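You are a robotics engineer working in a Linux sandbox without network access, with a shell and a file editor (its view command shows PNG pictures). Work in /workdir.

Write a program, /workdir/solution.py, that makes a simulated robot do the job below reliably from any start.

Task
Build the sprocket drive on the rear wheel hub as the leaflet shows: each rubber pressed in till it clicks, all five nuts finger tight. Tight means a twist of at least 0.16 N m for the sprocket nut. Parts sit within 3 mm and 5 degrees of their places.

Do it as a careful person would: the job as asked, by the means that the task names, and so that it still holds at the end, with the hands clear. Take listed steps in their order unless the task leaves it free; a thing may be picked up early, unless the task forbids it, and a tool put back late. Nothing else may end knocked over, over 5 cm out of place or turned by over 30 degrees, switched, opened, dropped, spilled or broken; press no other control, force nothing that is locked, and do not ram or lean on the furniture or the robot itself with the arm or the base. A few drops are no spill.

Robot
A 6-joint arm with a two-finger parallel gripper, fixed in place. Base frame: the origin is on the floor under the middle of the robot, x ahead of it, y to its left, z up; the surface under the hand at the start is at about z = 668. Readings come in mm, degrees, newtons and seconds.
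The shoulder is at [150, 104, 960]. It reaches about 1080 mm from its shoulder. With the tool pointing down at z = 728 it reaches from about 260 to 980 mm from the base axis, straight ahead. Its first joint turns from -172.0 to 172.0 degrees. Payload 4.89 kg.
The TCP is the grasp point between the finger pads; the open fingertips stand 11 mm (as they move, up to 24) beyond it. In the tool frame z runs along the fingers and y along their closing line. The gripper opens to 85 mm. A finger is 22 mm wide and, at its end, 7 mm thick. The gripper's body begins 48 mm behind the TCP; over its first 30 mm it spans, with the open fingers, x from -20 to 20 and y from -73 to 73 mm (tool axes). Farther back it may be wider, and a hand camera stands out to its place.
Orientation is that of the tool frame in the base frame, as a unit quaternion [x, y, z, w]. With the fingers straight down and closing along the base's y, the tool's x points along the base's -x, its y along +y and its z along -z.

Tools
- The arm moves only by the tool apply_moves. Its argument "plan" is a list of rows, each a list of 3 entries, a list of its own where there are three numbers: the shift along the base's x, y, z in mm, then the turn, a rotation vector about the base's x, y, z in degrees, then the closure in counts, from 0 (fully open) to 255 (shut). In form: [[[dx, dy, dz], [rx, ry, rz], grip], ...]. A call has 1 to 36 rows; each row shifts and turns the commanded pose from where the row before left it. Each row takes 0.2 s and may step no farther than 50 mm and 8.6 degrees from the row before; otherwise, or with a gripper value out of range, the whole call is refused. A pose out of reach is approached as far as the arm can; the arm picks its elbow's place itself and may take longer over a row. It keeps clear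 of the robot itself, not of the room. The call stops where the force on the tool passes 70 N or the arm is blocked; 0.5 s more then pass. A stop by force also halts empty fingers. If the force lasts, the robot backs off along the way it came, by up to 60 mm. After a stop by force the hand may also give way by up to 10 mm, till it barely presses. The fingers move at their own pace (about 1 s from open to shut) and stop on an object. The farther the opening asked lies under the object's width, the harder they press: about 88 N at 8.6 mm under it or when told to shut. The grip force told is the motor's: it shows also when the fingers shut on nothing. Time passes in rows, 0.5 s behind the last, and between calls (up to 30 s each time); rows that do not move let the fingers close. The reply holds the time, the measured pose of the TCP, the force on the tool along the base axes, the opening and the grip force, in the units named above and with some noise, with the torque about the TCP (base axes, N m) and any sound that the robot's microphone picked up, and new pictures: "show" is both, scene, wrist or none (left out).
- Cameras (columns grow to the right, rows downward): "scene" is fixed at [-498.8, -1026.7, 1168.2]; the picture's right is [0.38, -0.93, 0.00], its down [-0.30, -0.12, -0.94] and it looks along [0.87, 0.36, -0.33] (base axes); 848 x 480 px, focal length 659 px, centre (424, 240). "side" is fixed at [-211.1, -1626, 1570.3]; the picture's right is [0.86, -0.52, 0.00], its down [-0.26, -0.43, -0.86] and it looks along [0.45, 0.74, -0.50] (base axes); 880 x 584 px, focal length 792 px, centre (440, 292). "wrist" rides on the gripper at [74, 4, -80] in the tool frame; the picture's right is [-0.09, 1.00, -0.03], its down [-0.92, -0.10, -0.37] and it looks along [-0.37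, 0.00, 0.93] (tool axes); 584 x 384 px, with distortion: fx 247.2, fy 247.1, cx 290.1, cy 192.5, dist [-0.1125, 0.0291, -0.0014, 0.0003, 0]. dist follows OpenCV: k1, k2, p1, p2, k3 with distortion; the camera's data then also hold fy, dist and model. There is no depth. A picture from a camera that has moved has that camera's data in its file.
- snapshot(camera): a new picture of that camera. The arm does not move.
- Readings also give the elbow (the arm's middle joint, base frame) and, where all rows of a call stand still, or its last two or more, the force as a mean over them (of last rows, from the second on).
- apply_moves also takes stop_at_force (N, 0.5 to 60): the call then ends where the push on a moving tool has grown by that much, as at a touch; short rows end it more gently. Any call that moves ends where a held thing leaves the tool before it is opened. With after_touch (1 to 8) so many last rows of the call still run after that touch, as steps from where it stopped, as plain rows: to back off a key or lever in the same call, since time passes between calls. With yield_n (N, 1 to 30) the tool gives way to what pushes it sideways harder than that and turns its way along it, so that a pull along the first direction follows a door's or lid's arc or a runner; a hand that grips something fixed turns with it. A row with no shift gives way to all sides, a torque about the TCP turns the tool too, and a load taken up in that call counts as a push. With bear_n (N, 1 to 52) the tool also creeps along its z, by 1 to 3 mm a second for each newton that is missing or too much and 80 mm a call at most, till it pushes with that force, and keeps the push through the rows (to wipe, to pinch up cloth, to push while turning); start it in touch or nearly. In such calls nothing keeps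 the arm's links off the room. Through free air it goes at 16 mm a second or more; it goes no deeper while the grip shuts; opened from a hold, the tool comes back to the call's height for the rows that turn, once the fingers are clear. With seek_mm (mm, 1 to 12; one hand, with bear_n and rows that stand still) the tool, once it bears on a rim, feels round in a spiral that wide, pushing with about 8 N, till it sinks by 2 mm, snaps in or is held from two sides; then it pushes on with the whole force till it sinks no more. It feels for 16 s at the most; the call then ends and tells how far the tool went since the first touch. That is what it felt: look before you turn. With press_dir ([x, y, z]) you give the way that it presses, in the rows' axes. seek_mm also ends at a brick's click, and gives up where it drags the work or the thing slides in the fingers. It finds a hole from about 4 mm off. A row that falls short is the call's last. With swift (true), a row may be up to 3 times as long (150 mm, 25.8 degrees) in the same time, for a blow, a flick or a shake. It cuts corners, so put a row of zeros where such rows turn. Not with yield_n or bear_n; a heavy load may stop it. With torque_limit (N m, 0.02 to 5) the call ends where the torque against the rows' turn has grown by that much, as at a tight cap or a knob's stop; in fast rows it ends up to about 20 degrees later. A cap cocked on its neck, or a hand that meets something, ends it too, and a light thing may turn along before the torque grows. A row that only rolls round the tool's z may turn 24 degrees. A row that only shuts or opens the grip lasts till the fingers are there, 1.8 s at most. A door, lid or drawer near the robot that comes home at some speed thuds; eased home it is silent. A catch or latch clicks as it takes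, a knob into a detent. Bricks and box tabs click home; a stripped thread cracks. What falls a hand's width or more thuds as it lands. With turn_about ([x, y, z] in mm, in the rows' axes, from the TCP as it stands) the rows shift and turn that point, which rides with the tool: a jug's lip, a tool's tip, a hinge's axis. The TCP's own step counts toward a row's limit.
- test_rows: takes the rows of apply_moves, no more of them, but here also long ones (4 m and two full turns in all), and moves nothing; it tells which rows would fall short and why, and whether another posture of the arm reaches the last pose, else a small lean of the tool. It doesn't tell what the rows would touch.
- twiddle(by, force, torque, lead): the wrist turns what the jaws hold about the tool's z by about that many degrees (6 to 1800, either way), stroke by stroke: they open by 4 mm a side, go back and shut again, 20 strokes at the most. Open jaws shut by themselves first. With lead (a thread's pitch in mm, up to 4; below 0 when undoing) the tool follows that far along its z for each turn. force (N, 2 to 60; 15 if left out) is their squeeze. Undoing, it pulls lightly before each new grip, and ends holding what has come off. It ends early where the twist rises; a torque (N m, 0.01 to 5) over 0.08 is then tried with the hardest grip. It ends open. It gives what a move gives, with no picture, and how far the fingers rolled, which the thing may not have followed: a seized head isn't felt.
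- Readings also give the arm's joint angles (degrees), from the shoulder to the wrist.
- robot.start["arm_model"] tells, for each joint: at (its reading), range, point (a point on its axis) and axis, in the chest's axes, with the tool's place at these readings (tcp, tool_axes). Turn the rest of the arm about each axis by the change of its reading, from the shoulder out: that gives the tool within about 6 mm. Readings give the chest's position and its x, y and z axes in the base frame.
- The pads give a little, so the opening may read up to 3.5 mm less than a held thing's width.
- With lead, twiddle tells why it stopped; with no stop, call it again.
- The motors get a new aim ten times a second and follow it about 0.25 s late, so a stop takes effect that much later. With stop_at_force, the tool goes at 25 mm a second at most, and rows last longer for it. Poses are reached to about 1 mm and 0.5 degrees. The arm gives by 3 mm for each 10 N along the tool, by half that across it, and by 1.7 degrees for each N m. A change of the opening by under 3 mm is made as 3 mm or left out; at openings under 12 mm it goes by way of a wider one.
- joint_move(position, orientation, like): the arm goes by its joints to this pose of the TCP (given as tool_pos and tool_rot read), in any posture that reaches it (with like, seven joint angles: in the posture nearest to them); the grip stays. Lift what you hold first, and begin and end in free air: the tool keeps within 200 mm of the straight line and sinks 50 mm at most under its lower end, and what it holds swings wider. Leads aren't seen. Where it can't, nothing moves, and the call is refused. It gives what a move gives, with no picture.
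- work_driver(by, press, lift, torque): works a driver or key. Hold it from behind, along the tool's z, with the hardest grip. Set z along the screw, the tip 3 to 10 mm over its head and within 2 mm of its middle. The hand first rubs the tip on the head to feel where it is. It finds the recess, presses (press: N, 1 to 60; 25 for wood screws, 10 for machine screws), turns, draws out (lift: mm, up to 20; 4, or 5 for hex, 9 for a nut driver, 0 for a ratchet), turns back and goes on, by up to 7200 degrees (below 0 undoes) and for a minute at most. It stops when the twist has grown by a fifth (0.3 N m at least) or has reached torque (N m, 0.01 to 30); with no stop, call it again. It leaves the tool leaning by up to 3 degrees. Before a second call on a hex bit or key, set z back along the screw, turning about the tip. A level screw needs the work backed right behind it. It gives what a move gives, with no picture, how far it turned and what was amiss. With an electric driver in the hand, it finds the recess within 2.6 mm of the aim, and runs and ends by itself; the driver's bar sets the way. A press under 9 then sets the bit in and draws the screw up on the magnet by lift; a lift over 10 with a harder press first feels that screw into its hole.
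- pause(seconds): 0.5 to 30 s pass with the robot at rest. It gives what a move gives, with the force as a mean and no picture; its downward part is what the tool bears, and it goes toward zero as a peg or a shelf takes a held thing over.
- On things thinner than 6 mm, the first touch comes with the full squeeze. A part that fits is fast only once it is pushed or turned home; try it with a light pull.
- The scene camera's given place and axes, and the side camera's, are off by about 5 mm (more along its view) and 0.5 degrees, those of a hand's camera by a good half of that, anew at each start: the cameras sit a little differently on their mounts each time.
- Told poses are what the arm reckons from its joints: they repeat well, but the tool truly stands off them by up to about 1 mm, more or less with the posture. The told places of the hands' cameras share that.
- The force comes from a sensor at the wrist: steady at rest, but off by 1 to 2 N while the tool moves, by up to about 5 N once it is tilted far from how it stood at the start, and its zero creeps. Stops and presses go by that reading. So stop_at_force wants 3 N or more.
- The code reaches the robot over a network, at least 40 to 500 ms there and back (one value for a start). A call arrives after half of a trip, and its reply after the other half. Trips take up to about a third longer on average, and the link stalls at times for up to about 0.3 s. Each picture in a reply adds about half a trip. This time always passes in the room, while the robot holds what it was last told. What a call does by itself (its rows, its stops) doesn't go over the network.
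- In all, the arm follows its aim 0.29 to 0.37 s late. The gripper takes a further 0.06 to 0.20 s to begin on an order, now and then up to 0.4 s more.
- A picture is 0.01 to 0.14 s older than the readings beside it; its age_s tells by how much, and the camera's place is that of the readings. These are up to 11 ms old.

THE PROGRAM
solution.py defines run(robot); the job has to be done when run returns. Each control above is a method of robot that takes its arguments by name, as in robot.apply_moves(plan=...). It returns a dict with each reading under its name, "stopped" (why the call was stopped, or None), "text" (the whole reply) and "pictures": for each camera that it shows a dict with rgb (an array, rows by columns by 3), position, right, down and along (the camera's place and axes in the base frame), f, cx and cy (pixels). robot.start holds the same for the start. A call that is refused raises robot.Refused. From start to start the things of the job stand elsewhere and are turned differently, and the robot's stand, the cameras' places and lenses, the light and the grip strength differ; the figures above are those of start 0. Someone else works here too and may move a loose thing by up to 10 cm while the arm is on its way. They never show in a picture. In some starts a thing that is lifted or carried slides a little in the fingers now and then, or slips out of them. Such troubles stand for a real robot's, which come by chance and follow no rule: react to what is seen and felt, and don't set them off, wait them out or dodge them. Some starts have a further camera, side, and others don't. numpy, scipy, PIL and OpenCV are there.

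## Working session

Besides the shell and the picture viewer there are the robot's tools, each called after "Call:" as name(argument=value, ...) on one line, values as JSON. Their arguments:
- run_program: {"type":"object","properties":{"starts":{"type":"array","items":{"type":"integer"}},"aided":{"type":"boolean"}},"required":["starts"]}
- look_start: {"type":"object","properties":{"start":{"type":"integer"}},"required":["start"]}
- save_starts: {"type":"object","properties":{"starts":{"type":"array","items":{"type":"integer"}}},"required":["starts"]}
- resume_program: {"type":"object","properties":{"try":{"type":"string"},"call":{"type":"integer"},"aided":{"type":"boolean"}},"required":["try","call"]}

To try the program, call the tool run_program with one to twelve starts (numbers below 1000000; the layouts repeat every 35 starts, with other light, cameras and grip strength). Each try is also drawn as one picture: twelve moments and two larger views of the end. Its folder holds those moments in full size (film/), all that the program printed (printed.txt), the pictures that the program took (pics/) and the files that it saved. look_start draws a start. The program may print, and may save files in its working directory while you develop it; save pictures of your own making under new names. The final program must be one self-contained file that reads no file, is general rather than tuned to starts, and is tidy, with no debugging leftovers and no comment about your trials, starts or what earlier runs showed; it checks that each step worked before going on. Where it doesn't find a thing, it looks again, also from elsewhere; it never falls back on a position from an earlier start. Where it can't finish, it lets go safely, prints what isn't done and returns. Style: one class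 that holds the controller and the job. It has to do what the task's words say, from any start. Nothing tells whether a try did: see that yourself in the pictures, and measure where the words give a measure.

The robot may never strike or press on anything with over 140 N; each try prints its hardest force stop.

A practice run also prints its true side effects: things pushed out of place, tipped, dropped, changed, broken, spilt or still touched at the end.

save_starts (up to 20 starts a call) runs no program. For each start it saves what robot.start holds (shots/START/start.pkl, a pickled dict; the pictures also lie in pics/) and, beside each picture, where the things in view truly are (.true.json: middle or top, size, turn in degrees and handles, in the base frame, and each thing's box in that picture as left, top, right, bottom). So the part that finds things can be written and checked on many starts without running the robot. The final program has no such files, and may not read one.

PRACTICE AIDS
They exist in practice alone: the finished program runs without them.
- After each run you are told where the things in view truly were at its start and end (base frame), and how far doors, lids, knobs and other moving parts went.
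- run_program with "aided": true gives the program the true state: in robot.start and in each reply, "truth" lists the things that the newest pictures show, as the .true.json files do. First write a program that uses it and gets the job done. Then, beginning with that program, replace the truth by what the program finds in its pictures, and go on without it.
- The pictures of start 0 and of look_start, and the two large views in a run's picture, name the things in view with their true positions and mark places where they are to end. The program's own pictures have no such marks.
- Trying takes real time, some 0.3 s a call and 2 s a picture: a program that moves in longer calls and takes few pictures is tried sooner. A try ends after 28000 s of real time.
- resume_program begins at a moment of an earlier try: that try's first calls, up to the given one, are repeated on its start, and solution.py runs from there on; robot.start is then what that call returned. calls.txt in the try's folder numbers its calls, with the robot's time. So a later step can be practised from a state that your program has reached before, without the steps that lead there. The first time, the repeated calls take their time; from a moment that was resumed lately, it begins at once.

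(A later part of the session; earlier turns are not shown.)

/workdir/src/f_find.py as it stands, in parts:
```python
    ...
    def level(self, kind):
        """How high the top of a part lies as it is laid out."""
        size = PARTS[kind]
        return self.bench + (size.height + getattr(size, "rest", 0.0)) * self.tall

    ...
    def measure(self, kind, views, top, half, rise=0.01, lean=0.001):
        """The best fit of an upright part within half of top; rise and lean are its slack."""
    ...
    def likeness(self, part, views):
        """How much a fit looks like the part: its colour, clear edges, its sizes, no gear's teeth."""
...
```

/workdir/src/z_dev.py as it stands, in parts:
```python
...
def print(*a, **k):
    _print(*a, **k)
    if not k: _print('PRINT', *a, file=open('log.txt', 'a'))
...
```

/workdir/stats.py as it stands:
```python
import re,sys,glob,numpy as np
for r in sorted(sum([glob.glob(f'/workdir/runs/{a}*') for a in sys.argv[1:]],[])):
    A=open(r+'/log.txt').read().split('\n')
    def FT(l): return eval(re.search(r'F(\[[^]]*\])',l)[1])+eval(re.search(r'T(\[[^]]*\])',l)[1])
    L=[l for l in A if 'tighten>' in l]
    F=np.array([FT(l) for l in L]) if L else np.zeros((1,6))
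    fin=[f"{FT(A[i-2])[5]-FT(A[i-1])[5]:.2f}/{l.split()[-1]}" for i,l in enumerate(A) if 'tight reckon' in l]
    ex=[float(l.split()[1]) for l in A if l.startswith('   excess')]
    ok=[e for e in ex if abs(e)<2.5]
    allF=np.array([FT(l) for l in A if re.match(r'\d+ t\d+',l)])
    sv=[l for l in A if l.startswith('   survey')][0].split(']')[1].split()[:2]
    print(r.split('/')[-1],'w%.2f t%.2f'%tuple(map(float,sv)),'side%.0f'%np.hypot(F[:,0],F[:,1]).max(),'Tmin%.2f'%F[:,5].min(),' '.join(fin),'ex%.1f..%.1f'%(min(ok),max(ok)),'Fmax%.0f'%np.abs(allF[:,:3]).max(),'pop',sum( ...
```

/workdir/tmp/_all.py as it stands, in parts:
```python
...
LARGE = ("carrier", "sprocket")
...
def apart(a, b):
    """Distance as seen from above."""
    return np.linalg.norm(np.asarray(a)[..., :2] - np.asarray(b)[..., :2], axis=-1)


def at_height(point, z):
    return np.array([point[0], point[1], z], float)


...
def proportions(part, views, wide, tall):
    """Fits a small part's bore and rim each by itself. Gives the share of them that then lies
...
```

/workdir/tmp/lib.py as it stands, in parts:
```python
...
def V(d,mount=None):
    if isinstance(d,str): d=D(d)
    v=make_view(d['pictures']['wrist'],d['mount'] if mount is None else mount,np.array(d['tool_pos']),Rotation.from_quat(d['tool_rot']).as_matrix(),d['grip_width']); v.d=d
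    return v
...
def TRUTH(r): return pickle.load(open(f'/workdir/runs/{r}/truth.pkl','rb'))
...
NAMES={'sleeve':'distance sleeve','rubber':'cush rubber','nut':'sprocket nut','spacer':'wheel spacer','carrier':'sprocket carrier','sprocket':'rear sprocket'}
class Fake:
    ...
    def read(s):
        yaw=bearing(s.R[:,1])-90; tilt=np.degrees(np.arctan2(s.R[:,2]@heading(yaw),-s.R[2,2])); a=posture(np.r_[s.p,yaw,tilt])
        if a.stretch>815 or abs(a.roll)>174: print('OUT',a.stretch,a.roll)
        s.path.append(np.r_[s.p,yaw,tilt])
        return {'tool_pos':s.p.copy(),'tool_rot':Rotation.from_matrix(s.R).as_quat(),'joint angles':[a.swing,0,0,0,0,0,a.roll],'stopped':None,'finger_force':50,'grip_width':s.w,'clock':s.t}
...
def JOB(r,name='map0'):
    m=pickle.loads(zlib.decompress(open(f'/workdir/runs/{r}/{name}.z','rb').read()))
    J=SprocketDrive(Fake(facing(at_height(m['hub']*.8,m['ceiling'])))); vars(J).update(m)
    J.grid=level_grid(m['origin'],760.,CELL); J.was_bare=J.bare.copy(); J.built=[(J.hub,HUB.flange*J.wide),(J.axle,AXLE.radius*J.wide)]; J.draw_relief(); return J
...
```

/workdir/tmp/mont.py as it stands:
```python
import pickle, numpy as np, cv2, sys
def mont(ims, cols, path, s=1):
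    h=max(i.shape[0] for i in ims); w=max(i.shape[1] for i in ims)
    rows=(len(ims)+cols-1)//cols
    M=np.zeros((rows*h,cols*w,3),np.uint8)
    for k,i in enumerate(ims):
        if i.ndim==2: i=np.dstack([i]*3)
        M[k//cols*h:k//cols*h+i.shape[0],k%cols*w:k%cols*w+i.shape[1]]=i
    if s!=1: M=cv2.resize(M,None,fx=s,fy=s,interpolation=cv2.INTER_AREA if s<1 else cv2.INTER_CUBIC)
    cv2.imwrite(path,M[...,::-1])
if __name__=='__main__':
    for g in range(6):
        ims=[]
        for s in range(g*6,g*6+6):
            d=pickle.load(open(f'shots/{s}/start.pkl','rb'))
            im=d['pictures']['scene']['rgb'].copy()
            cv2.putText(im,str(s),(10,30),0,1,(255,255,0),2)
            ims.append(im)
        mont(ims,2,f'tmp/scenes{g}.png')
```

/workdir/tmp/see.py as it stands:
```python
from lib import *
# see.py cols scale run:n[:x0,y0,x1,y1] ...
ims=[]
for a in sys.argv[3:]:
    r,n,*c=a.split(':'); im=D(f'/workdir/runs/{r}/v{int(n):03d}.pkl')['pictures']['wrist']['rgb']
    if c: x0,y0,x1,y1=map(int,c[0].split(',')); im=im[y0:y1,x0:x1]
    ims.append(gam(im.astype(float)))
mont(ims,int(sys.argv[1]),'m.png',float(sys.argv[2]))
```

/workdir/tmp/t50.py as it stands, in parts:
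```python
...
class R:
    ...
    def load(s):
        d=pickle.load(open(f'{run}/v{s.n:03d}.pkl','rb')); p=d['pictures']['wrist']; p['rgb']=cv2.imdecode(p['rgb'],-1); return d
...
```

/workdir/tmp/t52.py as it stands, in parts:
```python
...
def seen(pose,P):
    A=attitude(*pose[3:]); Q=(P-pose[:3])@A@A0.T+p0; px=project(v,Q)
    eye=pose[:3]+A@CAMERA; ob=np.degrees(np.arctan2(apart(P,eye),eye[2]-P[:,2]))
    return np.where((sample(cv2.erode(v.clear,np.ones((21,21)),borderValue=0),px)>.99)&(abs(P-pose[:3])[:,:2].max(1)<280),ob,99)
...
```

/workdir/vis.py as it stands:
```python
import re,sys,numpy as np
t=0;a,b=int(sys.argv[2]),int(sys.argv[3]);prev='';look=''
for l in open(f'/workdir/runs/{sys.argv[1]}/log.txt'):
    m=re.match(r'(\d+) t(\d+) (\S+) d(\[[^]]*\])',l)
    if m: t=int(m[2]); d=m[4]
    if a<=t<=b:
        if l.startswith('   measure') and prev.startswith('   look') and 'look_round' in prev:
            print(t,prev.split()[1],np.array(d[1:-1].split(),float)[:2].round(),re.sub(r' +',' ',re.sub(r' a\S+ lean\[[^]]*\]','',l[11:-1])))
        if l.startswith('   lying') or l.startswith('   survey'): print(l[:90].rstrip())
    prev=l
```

```bash
cd /workdir; python3 stats.py 024 2>&1 | cut -c1-200; python3 vis.py 024_start160 0 1800 | cut -c1-100 | head -30; python3 - <<'EOF'
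import json,glob
for f in glob.glob('/workdir/shots/20/pics/*.true.json'):
    for t in json.load(open(f))['things']:
        if t['name'] in('distance sleeve','sprocket carrier','hub leaflet'): print(f[-20:],t)
EOF
grep -n survey runs/024_start160/log.txt | grep "^[0-9]*:   survey"
```

```text
024_start143 w1.02 t1.10 side5 Tmin-0.02 0.33/1.09 0.41/0.69 0.42/0.48 0.39/0.68 0.43/0.17 ex-0.3..0.2 Fmax37 pop 0 stops 0 offers 19 5
024_start149 w1.09 t1.03 side5 Tmin-0.03 0.54/1.08 0.25/1.03 0.51/1.58 0.57/0.97 0.55/1.08 ex-0.7..0.2 Fmax19 pop 0 stops 0 offers 10 5
024_start151 w1.03 t1.15 side9 Tmin-0.03 0.38/0.58 0.43/0.47 0.44/0.29 0.48/0.27 0.44/0.28 ex-0.7..-0.0 Fmax35 pop 0 stops 0 offers 10 5
024_start158 w1.13 t1.14 side7 Tmin-0.02 0.45/0.08 0.46/0.16 0.46/0.56 0.44/0.36 0.52/0.96 ex-0.6..0.2 Fmax29 pop 0 stops 0 offers 10 5
Traceback (most recent call last):
  File "/workdir/stats.py", line 12, in <module>
    print(r.split('/')[-1],'w%.2f t%.2f'%tuple(map(float,sv)),'side%.0f'%np.hypot(F[:,0],F[:,1]).max(),'Tmin%.2f'%F[:,5].min(),' '.join(fin),'ex%.1f..%.1f'%(min(ok),max(ok)),'Fmax%.0f'%np.abs(allF[:,:
                                                                                                                                                             ~~~^^^^
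ValueError: min() iterable argument is empty
   survey [ 694.09 -447.94  782.73] 0.9967301958031043 0.9216544960156159 720.059029402557
154 v030 [103.  60.] sleeve q0.64 d[102.34 60.2 -53.93] 
165 v032 [-112. -131.] sleeve q0.33 d[-107.86 -129.66 -50.22] 
175 v034 [-226.  -19.] sleeve q0.31 d[-222.17 -14.86 -50.22] 
186 v036 [-163. -318.] sleeve q0.61 d[-139.29 -355.95 -54.01] 
195 v038 [-189. -133.] sleeve q0.32 d[-187.31 -132.09 -50.5 ] 
205 v040 [-118. -255.] sleeve q0.50 d[-120.04 -258.19 -56.77] 
215 v042 [-262. -170.] sleeve q0.78 d[-266.14 -173.11 -53.85] 
   survey [ 694.09 -447.94  782.73] 0.9967301958031043 0.9216544960156159 720.971826799728
301 v062 [-206. -347.] sleeve q0.00 d[ 0.22 -729.78 -52.54] 
   lying sleeve (np.float64(0.0), array([  682.31, -1189.72,   734.43]), np.float64(0.0))
   lying sleeve (np.float64(0.0), array([  725.74, -1197.94,   734.43]), np.float64(0.0))
357 v072 [-448. -433.] sleeve q0.00 d[-406.4 -632.4 -52.54] 
367 v074 [-187. -334.] sleeve q0.00 d[ 43.65 -738. -52.54] 
   lying sleeve (np.float64(0.0), array([  682.31, -1189.72,   734.43]), np.float64(0.0))
   lying sleeve (np.float64(0.0), array([  725.74, -1197.94,   734.43]), np.float64(0.0))
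432 v084 [0. 1.] sleeve q0.00 d[ 0. 0. -52.54] 
508 v097 [-136.   33.] sleeve q0.55 d[-124. 39.16 -53.61] 
520 v099 [203. 351.] sleeve q0.35 d[201.74 352.57 -50.27] 
553 v105 [-135.  -43.] sleeve q0.52 d[-142.64 -50.06 -55.32] 
   lying sleeve (np.float64(0.2520700214646305), array([ 623.41, -420.02,  734.43]), np.fl
580 v111 [-157.  -47.] sleeve q0.55 d[-140.16 -42.56 -53.8 ] 
   lying sleeve (np.float64(0.2713202017983268), array([ 623.37, -419.25,  734.43]), np.fl
631 v121 [-145.  197.] sleeve q0.52 d[-133.05 197.67 -55.29] 
680 v131 [-176.   75.] sleeve q0.48 d[-185.67 78.51 -50.04] 
   lying sleeve (np.float64(0.2753264647804629), array([ 623.59, -419.69,  734.43]), np.fl
731 v141 [-199.   72.] sleeve q0.55 d[-182.73 79.71 -53.88] 
741 v143 [-133.  184.] sleeve q0.53 d[-133.8 198.64 -54.91] 
773 v149 [ -40. -230.] sleeve q0.19 d[ 94.48 -377.02 -54.4 ] 
   lying sleeve (np.float64(0.06274023282007604), array([ 849.95, -847.55,  734.43]), np.f
/000_wrist.true.json {'name': 'distance sleeve', 'centre': [797.0, -388.0, 725.0], 'size': [28.0, 27.0, 9.0], 'yaw': 37.0, 'tilt': 0, 'foot_top_z': [721.0, 730.0], 'box': [161, 211, 178, 227]}
/000_wrist.true.json {'name': 'sprocket carrier', 'centre': [681.0, -225.0, 744.0], 'size': [132.0, 132.0, 47.0], 'yaw': -96.0, 'tilt': 0, 'foot_top_z': [721.0, 767.0], 'box': [212, 113, 300, 195]}
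s/000_side.true.json {'name': 'distance sleeve', 'centre': [797.0, -388.0, 725.0], 'size': [28.0, 27.0, 9.0], 'yaw': 37.0, 'tilt': 0, 'foot_top_z': [721.0, 730.0], 'box': [445, 352, 459, 364]}
s/000_side.true.json {'name': 'sprocket carrier', 'centre': [681.0, -225.0, 744.0], 'size': [132.0, 132.0, 47.0], 'yaw': -96.0, 'tilt': 0, 'foot_top_z': [721.0, 767.0], 'box': [411, 282, 467, 320]}
/000_scene.true.json {'name': 'distance sleeve', 'centre': [797.0, -388.0, 725.0], 'size': [28.0, 27.0, 9.0], 'yaw': 37.0, 'tilt': 0, 'foot_top_z': [721.0, 730.0]}
/000_scene.true.json {'name': 'sprocket carrier', 'centre': [681.0, -225.0, 744.0], 'size': [132.0, 132.0, 47.0], 'yaw': -96.0, 'tilt': 0, 'foot_top_z': [721.0, 767.0], 'box': [395, 249, 449, 283]}
60:   survey [ 694.09 -447.94  782.73] 0.9967301958031043 0.9216544960156159 720.0590294025574 [ 2.02 -1.47 -2.41  0.15  0.13 -0.13]
170:   survey [ 694.09 -447.94  782.73] 0.9967301958031043 0.9216544960156159 720.971826799728 [ 2.02 -1.47 -2.41  0.15  0.13 -0.13]
647:   survey [ 694.09 -447.94  782.73] 0.9967301958031043 0.9216544960156159 720.971826799728 [ 2.02 -1.47 -2.41  0.15  0.13 -0.13]
```

View /workdir/runs/024_start160/film.png

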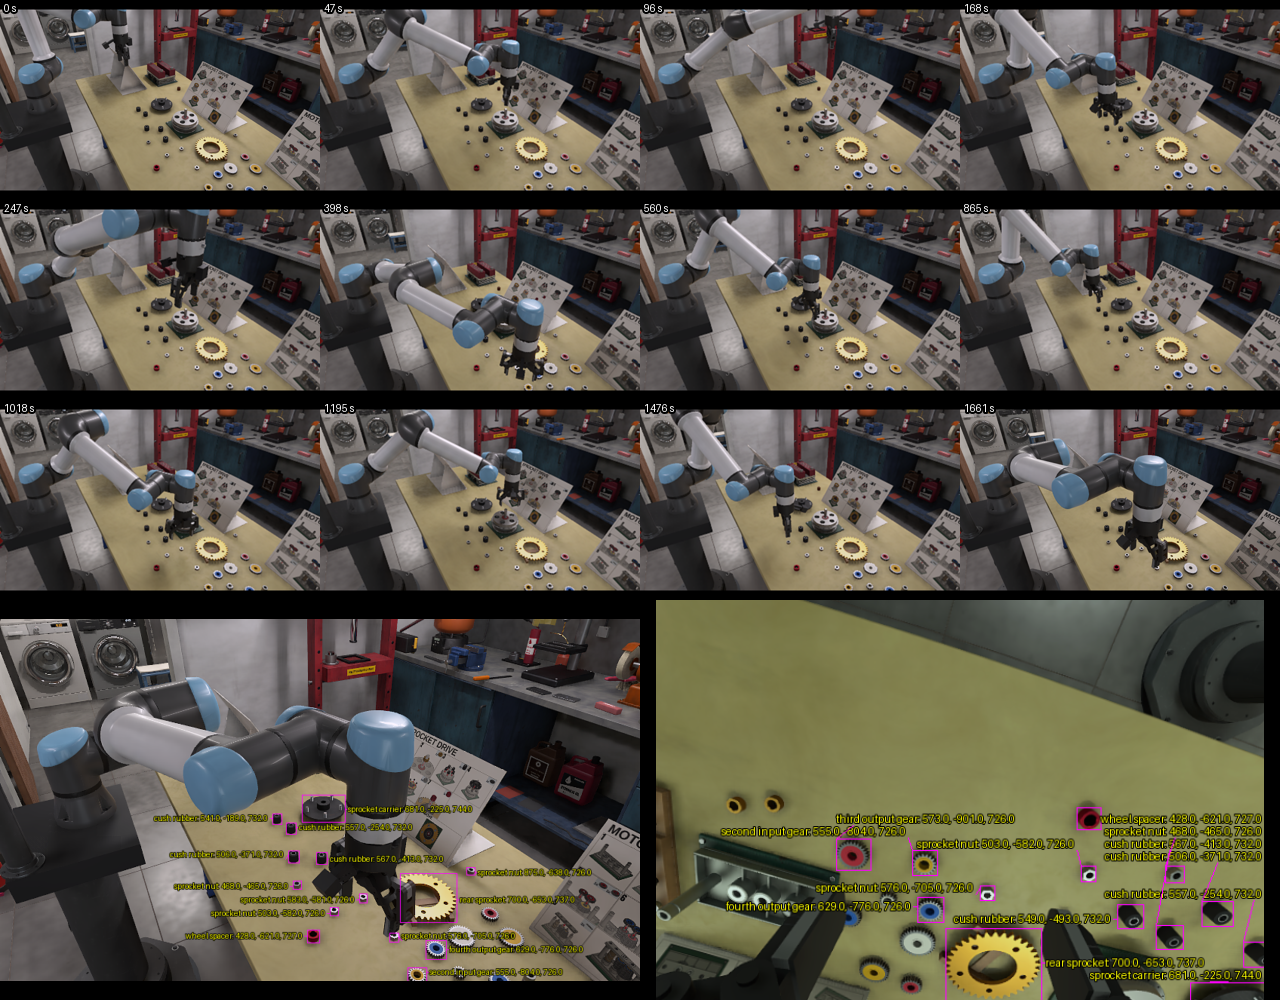

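```bash
cd /workdir && grep -n -A3 "look v030" runs/024_start160/log.txt | cut -c1-150; grep -A1 "measure sleeve" runs/024_start160/log.txt | grep -A1 "d\[ *10[0-9]" | cut -c1-120; cat src/b_vision.py | sed -n 1,44p; cat src/c_fit.py; cd tmp; python3 see.py 2 1.5 024_start160:29 024_start160:30
```

```text
67:   look v030 slide_on>take>locate>visit>look_round>look_inward>look
68-   measure sleeve q0.64 d[102.34  60.2  -53.93] a56.0 lean[-0.  0.] 
69-   likeness sleeve 0.52
70-   measure sleeve q0.64 d[102.34  60.21 -53.89] a56.0 lean[-0. -0.] 
   measure sleeve q0.64 d[102.34  60.2  -53.93] a56.0 lean[-0.  0.] 
   likeness sleeve 0.52
   measure sleeve q0.64 d[102.34  60.21 -53.89] a56.0 lean[-0. -0.] 
   likeness sleeve 0.51
--
   measure sleeve q0.92 d[102.78  60.26 -53.88] a4.0 lean[ 0. -0.] 
   likeness sleeve 0.89
--
   measure sleeve q0.69 d[102.49  60.24 -53.39] a56.0 lean[-0. -0.] 
   likeness sleeve 0.51
   measure sleeve q0.69 d[102.47  60.23 -53.37] a48.0 lean[-0. -0.] 
   likeness sleeve 0.51
--
   measure sleeve q0.93 d[102.77  60.38 -53.63] a56.0 lean[ 0. -0.] 
   likeness sleeve 0.95
# ---------------------------------------------------------------- pictures

def aim_view(view, mount):
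    """Sets a view's true pose from its told pose and the camera's error on its bracket."""
    view.position = view.told_position + view.tool_axes @ mount[:3]
    view.axes = turn(mount[3:]).T @ view.told_axes


def project(view, points):
    """Pixel positions of points; far outside the picture for those out of the lens's field."""
    if points.size > 100000:    # in pieces, to spare memory
        return np.concatenate([np.float32(project(view, half)) for half in np.array_split(points, 2)])
    q = (points - view.position) @ view.axes.T
    depth = np.maximum(q[..., 2], 0.4 * np.hypot(q[..., 0], q[..., 1]) + 1e-6)
    x, y = q[..., 0] / depth, q[..., 1] / depth
    k1, k2, p1, p2, k3 = view.dist
    r = x * x + y * y
    gain = 1 + r * (k1 + r * (k2 + r * k3))
    bent = np.stack([x * gain + 2 * p1 * x * y + p2 * (r + 2 * x * x),
                     y * gain + 2 * p2 * x * y + p1 * (r + 2 * y * y)], -1)
    return bent * view.focal + view.middle


def make_view(picture, mount, position, axes, opening):
    """A wrist picture with its camera model and a mask of what the hand leaves visible."""
    view = Record(
        rgb=np.asarray(picture["rgb"]),
        tool_axes=axes,
        told_position=np.array(picture["position"], float),
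        told_axes=Rotation.from_matrix([picture[k] for k in ("right", "down", "along")]).as_matrix(),
        focal=np.array([picture["f"], picture.get("fy", picture["f"])]),
        middle=np.array([picture["cx"], picture["cy"]]),
        dist=picture.get("dist", [0.0] * 5))
    view.tone = np.sqrt(view.rgb / max(np.median(view.rgb[:200]), 1.0) + 0.05).astype(np.float32)
    view.edges = edge_directions(view.tone, 0.6)
    aim_view(view, mount)
    clear = np.ones(view.rgb.shape[:2], np.uint8)
    for block in hand_blocks(opening):
        corners = project(view, position + block @ axes.T)
        cv2.fillConvexPoly(clear, cv2.convexHull(corners.astype(np.int32)), 0)
    view.clear = cv2.erode(clear, np.ones((9, 9)), borderValue=0).astype(np.float32)
    return view


# ---------------------------------------------------------------- outlines
# An outline is an array of rows: point, tangent, and +1 or -1 where its outside is
# known to be the brighter or the darker side. A solid is (x, y, foot, top, radius).

def circle(centre, radius, outside=0, count=36):
    angles = np.arange(count) * 360.0 / count
    return np.c_[centre + radius * heading(angles), heading(angles + 90), np.full(count, outside)]


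def hexagon(centre, flat, angle):
    normals = np.repeat(angle + 60.0 * np.arange(6), 7)
    along = np.tile(np.linspace(-0.42, 0.42, 7), 6)[:, None]
    tangents = heading(normals + 90)
    return np.c_[centre + flat * (heading(normals) + along * tangents), tangents, np.zeros(42)]


def hidden(points, eye, solids):
    """Which points lie behind one of the upright cylinders, seen from eye."""
    slope = (eye - points)[:, :2] / np.maximum(eye[2] - points[:, 2:], 1.0)
    behind = np.zeros(len(points), bool)
    for x, y, foot, top, radius in solids:
        offset = (x, y) - points[:, :2]
        rise = (offset * slope).sum(1) / ((slope ** 2).sum(1) + 1e-9)
        rise = np.clip(rise, np.maximum(foot - points[:, 2], 0), np.maximum(top - points[:, 2], 0))
        near = np.linalg.norm(offset - slope * rise[:, None], axis=1) < radius
        behind |= near & (points[:, 2] < top - 1.0)
    return behind


def trace(view, outline, solids):
    """An outline in a picture: its pixels, its directions there, and which of them are in sight."""
    pixels = project(view, outline[:, :3])
    along = unit(project(view, outline[:, :3] + 0.1 * outline[:, 3:6]) - pixels)
    visible = (sample(view.clear, pixels) > 0.99) & ~hidden(outline[:, :3], view.position, solids)
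    return pixels, along, visible


def agreement(views, outline, solids=()):
    """For each point of an outline that a view has in sight, how well it runs along an edge."""
    scores = [np.zeros(1)]
    for view in views:
        pixels, along, visible = trace(view, outline, solids)
        scores.append(along_edges(view.edges, pixels, along)[visible])
    return np.concatenate(scores)


def find_edges(view, outline, solids, reach):
    """For each visible point of an outline, the strongest edge within reach pixels across it."""
    pixels, along, visible = trace(view, outline, solids)
    normal = np.c_[-along[:, 1], along[:, 0]]
    ticks = 0.25 * np.arange(-round(4 * reach) - 3, round(4 * reach) + 4)
    line = pixels[:, None] + normal[:, None] * ticks[:, None]
    profile = np.mean([sample(view.tone, line + k * along[:, None], cv2.INTER_CUBIC)
                       for k in (-0.8, 0.0, 0.8)], 0)
    step, ticks = profile[:, 6:] - profile[:, :-6], ticks[3:-3]
    strength = np.linalg.norm(step, axis=2) * (step.sum(2) * outline[:, 6:] >= 0)
    best = np.clip((strength * np.exp(-0.5 * (ticks / reach) ** 2)).argmax(1), 1, len(ticks) - 2)
    before, peak, after = (strength[np.arange(len(best)), best + k] for k in (-1, 0, 1))
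    between = np.clip(0.5 * (before - after) / np.minimum(before - 2 * peak + after, -1e-9), -1, 1)
    return Record(pixels=pixels + normal * (ticks[best] + 0.25 * between)[:, None],
                  normal=normal, visible=visible, found=visible & (peak > 0.04))


def fit(shape, guess, slack, views, reaches=(3.0, 2.0, 1.5), calibrate=False):
    """Fits shape(values) -> (outline, solids) to the edges in the views.

    slack is how far each value may be expected to lie from its guess. With calibrate, the last
    six values are the camera's error on its bracket. Returns the values and the share of the
    visible outline that lies on an edge.
    """
    def misses(values):
        points = shape(values)[0][:, :3]
        if calibrate:
            for view in views:
                aim_view(view, values[-6:])
        return np.concatenate([((project(v, points) - e.pixels) * e.normal).sum(1)[e.found]
                               for v, e in zip(views, edges)])

    guess, slack = np.array(guess, float), np.array(slack, float)
    change = np.zeros(len(guess))
    for reach in reaches:
        outline, solids = shape(guess + slack * change)
        edges = [find_edges(view, outline, solids, reach) for view in views]
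        change = least_squares(lambda c: np.r_[misses(guess + slack * c), np.repeat(0.1 * c, 9)],
                               change, loss="cauchy", f_scale=reach / 5, max_nfev=15).x
        close = abs(misses(guess + slack * change)) < 0.5
    visible = max(sum(e.visible.sum() for e in edges), 0.25 * len(outline))
    return guess + slack * change, close.sum() / visible


def hub_shape(values):
    """values: centre of the face, angle of a pocket, scale of width, scale of height."""
    centre, angle, wide, tall = values[:3], values[3], values[4], values[5]
    tip = centre + UP * AXLE.height * tall
    rings = [circle(p, HUB.pocket * wide) for p in five(centre, HUB.pitch * wide, angle)]
    rings += [circle(centre, HUB.radius * wide), circle(centre, HUB.seal * wide),
              circle(tip, AXLE.tip * wide)]
    return np.vstack(rings), [(*centre, tip[2], (AXLE.radius + 1) * wide)]


def axle_scale(views, face, wide):
    """The kit's scale of height: the one that puts the axle's end on edges in all views."""
    def on_edges(tall):
        grid = level_grid(face + UP * AXLE.height * tall, 12.0, 0.5)
        maps = [ring_map(edge_field(view, grid), AXLE.tip * wide / 0.5) for view in views]
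        return np.mean(maps, 0)[len(grid) // 2, len(grid) // 2]

    return max(np.arange(0.7, 1.45, 0.005), key=on_edges)
```

View /workdir/tmp/m.png

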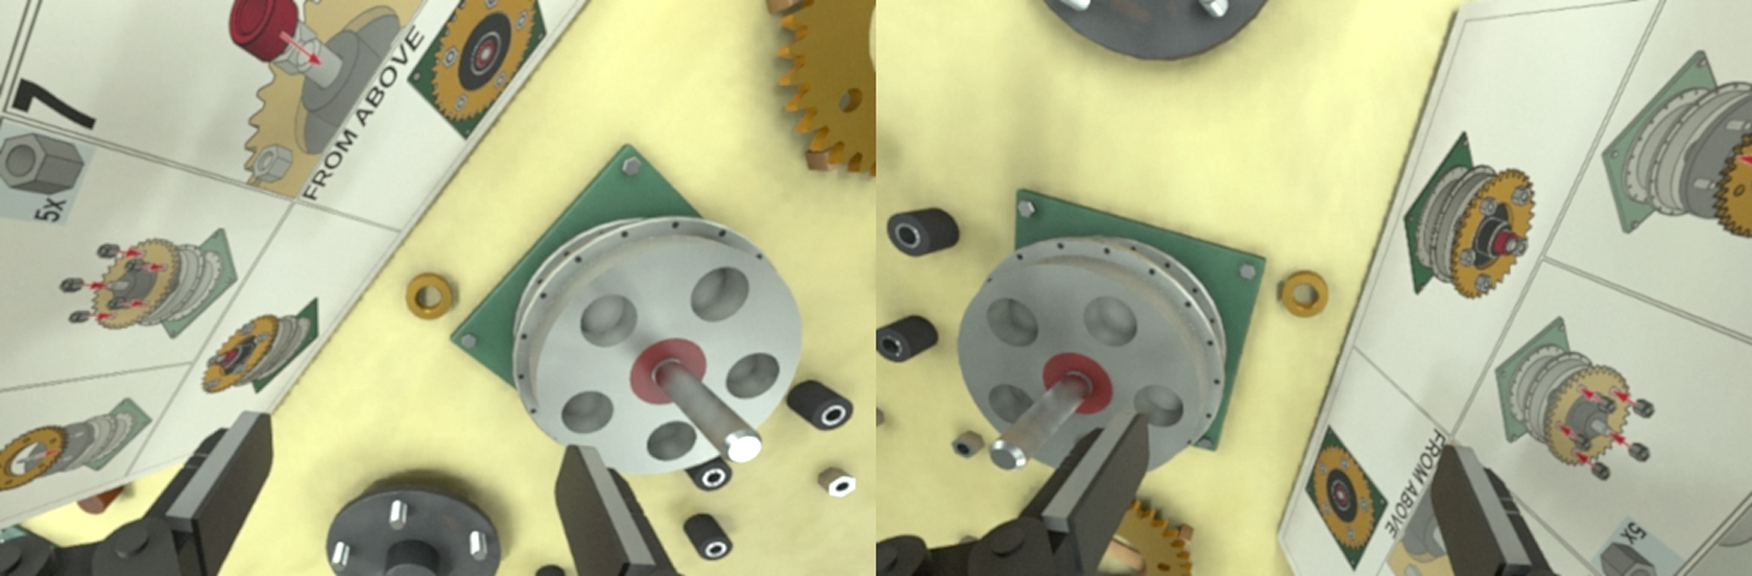

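```bash
cd /workdir/tmp && cat > t59.py <<'EOF'
from lib import *
import os,re
from multiprocessing import Pool
def truth(r):
    if os.path.exists(f'/workdir/runs/{r}/truth.pkl'): L=list(TRUTH(r))
    else: L=[]
    s=int(r.split('start')[1])
    for k in (s,s%35):
      for f in glob.glob(f'/workdir/shots/{k}/pics/*.true.json'): L+=json.load(open(f))['things']
    return L
out=[]
for p in sorted(glob.glob('/workdir/runs/01[69]_*')+glob.glob('/workdir/runs/02*')):
    r=os.path.basename(p); T=truth(r); lines=open(p+'/log.txt').read().split('\n'); hub=None; seen=set()
    for i,l in enumerate(lines):
        if l.startswith('   survey'): hub=np.array(re.search(r'\[([^]]*)\]',l)[1].split(),float)
        if l.startswith('   look v') and 'look_round' in l and lines[i+1].startswith('   measure'):
            n=int(l.split()[1][1:]); m=re.match(r'   measure (\w+) q(\S+) d\[([^]]*)\]',lines[i+1]); kind=m[1]; top=np.array(m[3].split(),float)+hub
            if kind in LARGE or float(m[2])<0.3: continue
            lk=float(lines[i+2].split()[-1]) if 'likeness' in lines[i+2] else -1
            near=[t['name'] for t in T if apart(t['centre'],top)<12]
            key=(kind,tuple((top[:2]/10).round()))
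            if key in seen: continue
            seen.add(key)
            out.append(dict(r=r,n=n,kind=kind,top=top,lk=lk,true=NAMES[kind] in near or lk>0.55,near=near[:1]))
pickle.dump(out,open('visits.pkl','wb'))
for kind in ('sleeve','rubber','nut','spacer'):
    print(kind,'true',len([o for o in out if o['kind']==kind and o['true']]),[(o['lk'],o['r'][4:],o['n']) for o in sorted([o for o in out if o['kind']==kind and o['true']],key=lambda o:o['lk'])[:8]])
    print(kind,'false',len([o for o in out if o['kind']==kind and not o['true']]),[(o['lk'],o['r'][4:],o['n'],o['near']) for o in sorted([o for o in out if o['kind']==kind and not o['true']],key=lambda o:-o['lk'])[:5]])
EOF
python3 t59.py; sed -n 58,134p ../src/b_vision.py
```

```text
sleeve true 43 [(0.52, 'start160', 30), (0.62, 'start12', 26), (0.63, 'start125', 23), (0.64, 'start11', 23), (0.65, 'start11', 26), (0.67, 'start151', 29), (0.68, 'start124', 29), (0.68, 'start145', 30)]
sleeve false 36 [(0.45, 'start160', 36, []), (0.35, 'start174', 32, []), (0.32, 'start24', 34, []), (0.3, 'start4', 24, []), (0.29, 'start18', 36, [])]
rubber true 214 [(0.57, 'start18', 126), (0.58, 'start24', 154), (0.6, 'start11', 46), (0.61, 'start24', 225), (0.64, 'start24', 216), (0.72, 'start131', 52), (0.73, 'start174', 42), (0.74, 'start130', 46)]
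rubber false 15 [(0.55, 'start24', 136, []), (0.53, 'start1', 52, []), (0.26, 'start143', 49, []), (0.17, 'start128', 111, []), (0.16, 'start143', 55, ['fourth output gear'])]
nut true 225 [(0.63, 'start13', 99), (0.72, 'start143', 90), (0.73, 'start140', 84), (0.75, 'start130', 64), (0.75, 'start143', 94), (0.76, 'start130', 81), (0.76, 'start143', 87), (0.76, 'start151', 63)]
nut false 31 [(0.54, 'start138', 81, []), (0.38, 'start145', 83, []), (0.3, 'start125', 88, []), (0.02, 'start131', 73, []), (0.01, 'start120', 86, [])]
spacer true 42 [(0.64, 'start132', 61), (0.66, 'start18', 242), (0.66, 'start174', 91), (0.68, 'start137', 94), (0.68, 'start140', 91), (0.68, 'start164', 103), (0.69, 'start127', 52), (0.7, 'start11', 136)]
spacer false 3 [(0.51, 'start24', 364, []), (0.21, 'start18', 250, []), (-0.52, 'start24', 358, [])]

def edge_directions(tone, blur):
    """Cosine and sine of twice the angle of each pixel's gradient; weak edges fade."""
    tone = cv2.GaussianBlur(tone, (0, 0), blur)
    gx, gy = (cv2.Sobel(tone, -1, dx, 1 - dx, scale=0.125) for dx in (1, 0))
    xx, yy, xy = (gx * gx).sum(2), (gy * gy).sum(2), (gx * gy).sum(2)
    return np.array([xx - yy, 2 * xy]) / (xx + yy + np.float32(0.025 ** 2))


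def edge_field(view, grid):
    """A view's edge directions on a level grid."""
    pixels = project(view, grid)
    clear = cv2.erode(sample(view.clear, pixels), np.ones((3, 3)))
    return edge_directions(sample(view.tone, pixels), 0.8) * clear


def along_edges(field, cells, tangents):
    """For each cell, how well (-1 to 1) an edge there runs along the tangent."""
    twice = 2 * np.arctan2(tangents[..., 1], tangents[..., 0])
    return -sample(field[0], cells) * np.cos(twice) - sample(field[1], cells) * np.sin(twice)


def ring_map(field, radius):
    """How well (-1 to 1) a circle of so many cells, centred on each cell, lies along edges."""
    size = int(radius + 2)
    y, x = np.mgrid[-size:size + 1, -size:size + 1]
    band = np.maximum(0.0, 1 - abs(np.hypot(x, y) - radius))
    twice = 2 * np.arctan2(y, x)
    return sum(cv2.filter2D(part, -1, (band * wave(twice) / band.sum()).astype(np.float32),
                            borderType=cv2.BORDER_CONSTANT)
               for part, wave in zip(field, (np.cos, np.sin)))


def peaks(score, spacing, count):
    """Rows and columns of the highest local maxima."""
    rows, cols = np.nonzero((score == maximum_filter(score, spacing)) & (score > 0))
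    best = np.argsort(-score[rows, cols])[:count]
    return rows[best], cols[best]


def best_wheel(grid, centre_map, hole_map, pitch):
    """The best (score, centre, angle) of a round thing with five holes or studs on a circle."""
    step = grid[0, 1, 0] - grid[0, 0, 0]
    angles = np.arange(0.0, 72.0, 1.5)
    offsets = np.array([five(0.0, pitch / step, a)[:, :2] for a in angles])
    best = (-1.0, grid[0, 0], 0.0)
    for row, col in zip(*peaks(centre_map, 5, 40)):
        holes = sample(hole_map, offsets + (col, row)).mean(1)
        score = 0.4 * centre_map[row, col] + 0.6 * holes.max()
        if score > best[0]:
            best = (score, grid[row, col].copy(), angles[holes.argmax()])
    return best


def spot_hub(view, centre, half, sizes):
    """Searches a level square for the hub's face: (score, centre, angle, apparent size)."""
    step = (view.position[2] - centre[2]) / view.focal[0]
    grid = level_grid(centre, half, step)
    field = edge_field(view, grid)
    found = []
    for size in sizes:
        rim, seal, pocket = (ring_map(field, r * size / step)
                             for r in (HUB.radius, HUB.seal, HUB.pocket))
        found.append(best_wheel(grid, (rim + seal) / 2, pocket, HUB.pitch * size) + (size,))
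    return max(found, key=lambda f: f[0])


def crossing(sights):
    """The point nearest to several lines of sight, each given by two points."""
    matrix, vector = np.zeros((3, 3)), np.zeros(3)
    for eye, point in sights:
        across = np.eye(3) - np.outer(unit(point - eye), unit(point - eye))
        matrix += across
        vector += across @ eye
    return np.linalg.solve(matrix, vector)
```

```bash
cd /workdir/tmp && grep -n -B12 "likeness sleeve 0.89\|likeness sleeve 0.95" ../runs/024_start160/log.txt | cut -c1-170 | grep -v "^--" | grep "look v\|sleeve"; cat > t60.py <<'EOF'
from lib import *
import os
from multiprocessing import Pool
import lib
O=pickle.load(open('visits.pkl','rb'))
old=lib.part_outline
def nopol(kind,*a):
    o,s=old(kind,*a); o[:,6]=0; return o,s
def one(r):
    cv2.setNumThreads(1); res=[]
    mp=sorted(os.path.basename(f)[:-2] for f in glob.glob(f'/workdir/runs/{r}/map*.z'))[0]; J=JOB(r,mp)
    for o in O:
        if o['r']!=r or o['kind'] not in ('sleeve','spacer'): continue
        views=[V(f"/workdir/runs/{r}/v{n:03d}.pkl") for n in (o['n']-1,o['n'])]; st=views[0].d['state']; J.built=st['built']; J.bench=st['bench']
        row=[]
        for f in (old,nopol):
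            lib.part_outline=f
            p=J.measure(o['kind'],views,at_height(o['top'],J.level(o['kind'])),20.,rise=2.); su,mi=proportions(p,views,J.wide,J.tall)
            row.append((p.quality,su,mi,J.likeness(p,views),p.top[2]-J.level(o['kind'])))
        res.append((o,np.array(row)))
    return res
with Pool(2) as p: R=sum(p.map(one,sorted({o['r'] for o in O}),1),[])
for kind in ('sleeve','spacer'):
  for tr in (1,0):
    L=sorted([x for x in R if x[0]['kind']==kind and x[0]['true']==tr],key=lambda x:x[1][:,3].min() if tr else -x[1][:,3].max())
    print(kind,tr)
    for o,row in L[:8]: print('  ',o['r'],o['n'],row[0],row[1])
EOF
python3 t60.py
```

```text
264-   lying sleeve (np.float64(0.0), array([  725.74, -1197.94,   734.43]), np.float64(0.0))
267-   look v083 slide_on>take>locate>visit>look_round>look_inward>look
269-   look v084 slide_on>take>locate>visit>look_round>look_inward>look
270-   measure sleeve q0.00 d[  0.     0.   -52.54] a0.0 lean[0. 0.] 
271-   likeness sleeve 0.00
272-   measure sleeve q0.92 d[102.78  60.26 -53.88] a4.0 lean[ 0. -0.] 
273:   likeness sleeve 0.89
778-   lying sleeve (np.float64(0.0), array([  681.32, -1189.56,   734.43]), np.float64(0.0))
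781-   look v222 slide_on>take>locate>visit>look_round>look_inward>look
783-   look v223 slide_on>take>locate>visit>look_round>look_inward>look
784-   measure sleeve q0.00 d[  0.     0.   -52.54] a0.0 lean[0. 0.] 
785-   likeness sleeve 0.00
786-   measure sleeve q0.93 d[102.77  60.38 -53.63] a56.0 lean[ 0. -0.] 
787:   likeness sleeve 0.95
sleeve 1
   024_start160 30 [ 0.64  0.65  0.52  0.51 -1.42] [ 0.66  0.7   0.    0.68 -0.96]
   019_start12 26 [ 0.63  0.62  0.    0.62 -0.36] [ 0.64  0.62  0.    0.63 -0.47]
   020_start125 23 [ 0.68  0.66  0.15  0.63 -0.81] [ 0.68  0.79  0.    0.74 -0.29]
   016_start11 23 [ 0.7   0.6   0.    0.65 -0.38] [ 0.7   0.58  0.03  0.64 -0.26]
   016_start11 26 [ 0.7   0.61  0.    0.66 -0.4 ] [ 0.7   0.64  0.    0.67 -0.41]
   024_start151 29 [0.74 0.63 0.06 0.67 0.39] [0.74 0.63 0.09 0.66 0.43]
   021_start124 29 [ 0.68  0.66  0.    0.67 -0.26] [ 0.7   0.69  0.    0.7  -0.  ]
   024_start174 34 [ 0.63  0.74  0.    0.68 -0.92] [ 0.64  0.7   0.    0.67 -1.14]
sleeve 0
   024_start160 169 [ 0.39  0.33  0.34  0.27 -3.  ] [0.54 0.42 0.   0.48 1.44]
   024_start160 36 [ 0.61  0.88  1.    0.43 -1.36] [ 0.61  0.87  1.01  0.47 -1.1 ]
   024_start174 32 [ 0.76  0.85  0.41  0.36 -0.3 ] [ 0.76  0.85  0.41  0.36 -0.3 ]
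   024_start158 39 [ 0.31  0.47  0.12  0.36 -4.17] [0.4  0.35 0.8  0.17 0.1 ]
   019_start12 24 [ 0.36  0.33  1.53 -0.04  1.97] [ 0.53  0.47  0.66  0.33 -9.82]
   016_start24 34 [ 0.68  0.92  0.61  0.31 -2.19] [ 0.68  0.92  0.61  0.31 -2.19]
   019_start4 24 [0.78 0.81 0.14 0.27 0.19] [0.78 0.81 0.14 0.27 0.19]
   024_start158 29 [ 0.39  0.32  0.35  0.27 -3.47] [0.26 0.49 1.42 0.02 2.22]
spacer 1
   021_start132 61 [ 0.71  0.59  0.    0.65 -0.25] [0.71 0.78 0.   0.75 0.12]
   016_start18 242 [0.76 0.66 0.21 0.66 0.17] [0.77 0.76 0.   0.76 0.24]
   024_start174 91 [ 0.67  0.67  0.    0.67 -2.04] [ 0.69  0.69  0.    0.69 -1.22]
   022_start137 94 [0.65 0.69 0.   0.67 0.18] [0.65 0.72 0.   0.68 0.38]
   024_start164 103 [ 0.71  0.65  0.    0.68 -0.07] [ 0.71  0.69  0.    0.7  -0.09]
   022_start140 91 [ 0.6   0.76  0.    0.68 -0.07] [ 0.61  0.78  0.    0.7  -0.11]
   020_start127 52 [ 0.77  0.6   0.    0.69 -0.23] [0.76 0.71 0.   0.74 0.04]
   021_start124 92 [ 0.74  0.65  0.    0.7  -0.65] [ 0.74  0.69  0.    0.72 -0.55]
spacer 0
   016_start18 250 [0.61 0.6  1.09 0.22 0.49] [ 0.57  0.88  0.65  0.57 -0.29]
   016_start24 364 [ 0.6   0.91  1.05  0.41 -1.28] [ 0.6   0.91  1.05  0.41 -1.28]
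   016_start24 358 [ 0.31  0.49  3.73 -0.53  1.47] [0.32 0.35 0.55 0.2  0.95]
```

```bash
cd /workdir && cat stats.py; sed -i 's/min(ok),max(ok)/min(ok+[9]),max(ok+[-9])/' stats.py; python3 stats.py 024_start16 2>&1 | cut -c1-200;python3 stats.py 024_start17 2>&1 | cut -c1-200; grep -n "PRINT\|tight reckon" runs/024_start163/log.txt; cat lg.sh
```

```text
import re,sys,glob,numpy as np
for r in sorted(sum([glob.glob(f'/workdir/runs/{a}*') for a in sys.argv[1:]],[])):
    A=open(r+'/log.txt').read().split('\n')
    def FT(l): return eval(re.search(r'F(\[[^]]*\])',l)[1])+eval(re.search(r'T(\[[^]]*\])',l)[1])
    L=[l for l in A if 'tighten>' in l]
    F=np.array([FT(l) for l in L]) if L else np.zeros((1,6))
    fin=[f"{FT(A[i-2])[5]-FT(A[i-1])[5]:.2f}/{l.split()[-1]}" for i,l in enumerate(A) if 'tight reckon' in l]
    ex=[float(l.split()[1]) for l in A if l.startswith('   excess')]
    ok=[e for e in ex if abs(e)<2.5]
    allF=np.array([FT(l) for l in A if re.match(r'\d+ t\d+',l)])
    sv=[l for l in A if l.startswith('   survey')][0].split(']')[1].split()[:2]
    print(r.split('/')[-1],'w%.2f t%.2f'%tuple(map(float,sv)),'side%.0f'%np.hypot(F[:,0],F[:,1]).max(),'Tmin%.2f'%F[:,5].min(),' '.join(fin),'ex%.1f..%.1f'%(min(ok),max(ok)),'Fmax%.0f'%np.abs(allF[:,:3]).max(),'pop',sum(l.count('pop') for l in A),'stops',sum('STOP' in l for l in L),'offers',sum('insert>feel' in l for l in A),sum('start_nut>feel' in l for l in A))
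024_start160 w1.00 t0.92 side0 Tmin0.00  ex9.0..-9.0 Fmax2 pop 0 stops 0 offers 0 0
024_start163 w0.91 t0.89 side6 Tmin0.01 0.34/1.25 0.29/0.85 0.29/1.38 0.28/1.46 0.30/0.65 ex-0.4..0.3 Fmax55 pop 0 stops 0 offers 25 5
024_start164 w0.93 t1.04 side4 Tmin-0.03 0.35/0.96 0.32/1.27 0.34/1.86 0.35/1.56 0.37/0.96 ex-0.2..0.3 Fmax34 pop 0 stops 0 offers 29 5
024_start174 w1.12 t1.03 side7 Tmin-0.04 0.25/1.22 0.34/0.57 0.36/1.16 0.42/0.48 0.34/0.86 ex-1.0..0.4 Fmax57 pop 0 stops 3 offers 11 6
221:PRINT The rubber is too high in its place.
268:PRINT Feeling for the rubber in its place: the rubber would not go into its place.
270:PRINT Trying again: the rubber slipped out of the fingers.
287:PRINT The rubber is not felt in its place.
797:   tight reckon 1.25
865:   tight reckon 0.85
926:   tight reckon 1.38
996:   tight reckon 1.46
1022:PRINT Trying again: the nut slipped out of the fingers.
1108:   tight reckon 0.65
1152:PRINT The sprocket drive is built.
#!/bin/bash
# usage: lg.sh run from to : compact log lines
sed -n "$2,$3p" /workdir/runs/$1/log.txt | sed -E 's/>follow//; s/put_[a-z]+>//; s/slide_on>//; s/stopped in row ([0-9]+): /r\1 /; s/the force on the tool changed by as much as was asked[^{]*/force /; s/the torque grew[^{]*/torque /; s/ lean\[ ?-?0\. +-?0\. ?\]//; s/  +/ /g; s/T\[[^,]*, [^,]*, /T[/' | cut -c1-170
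```

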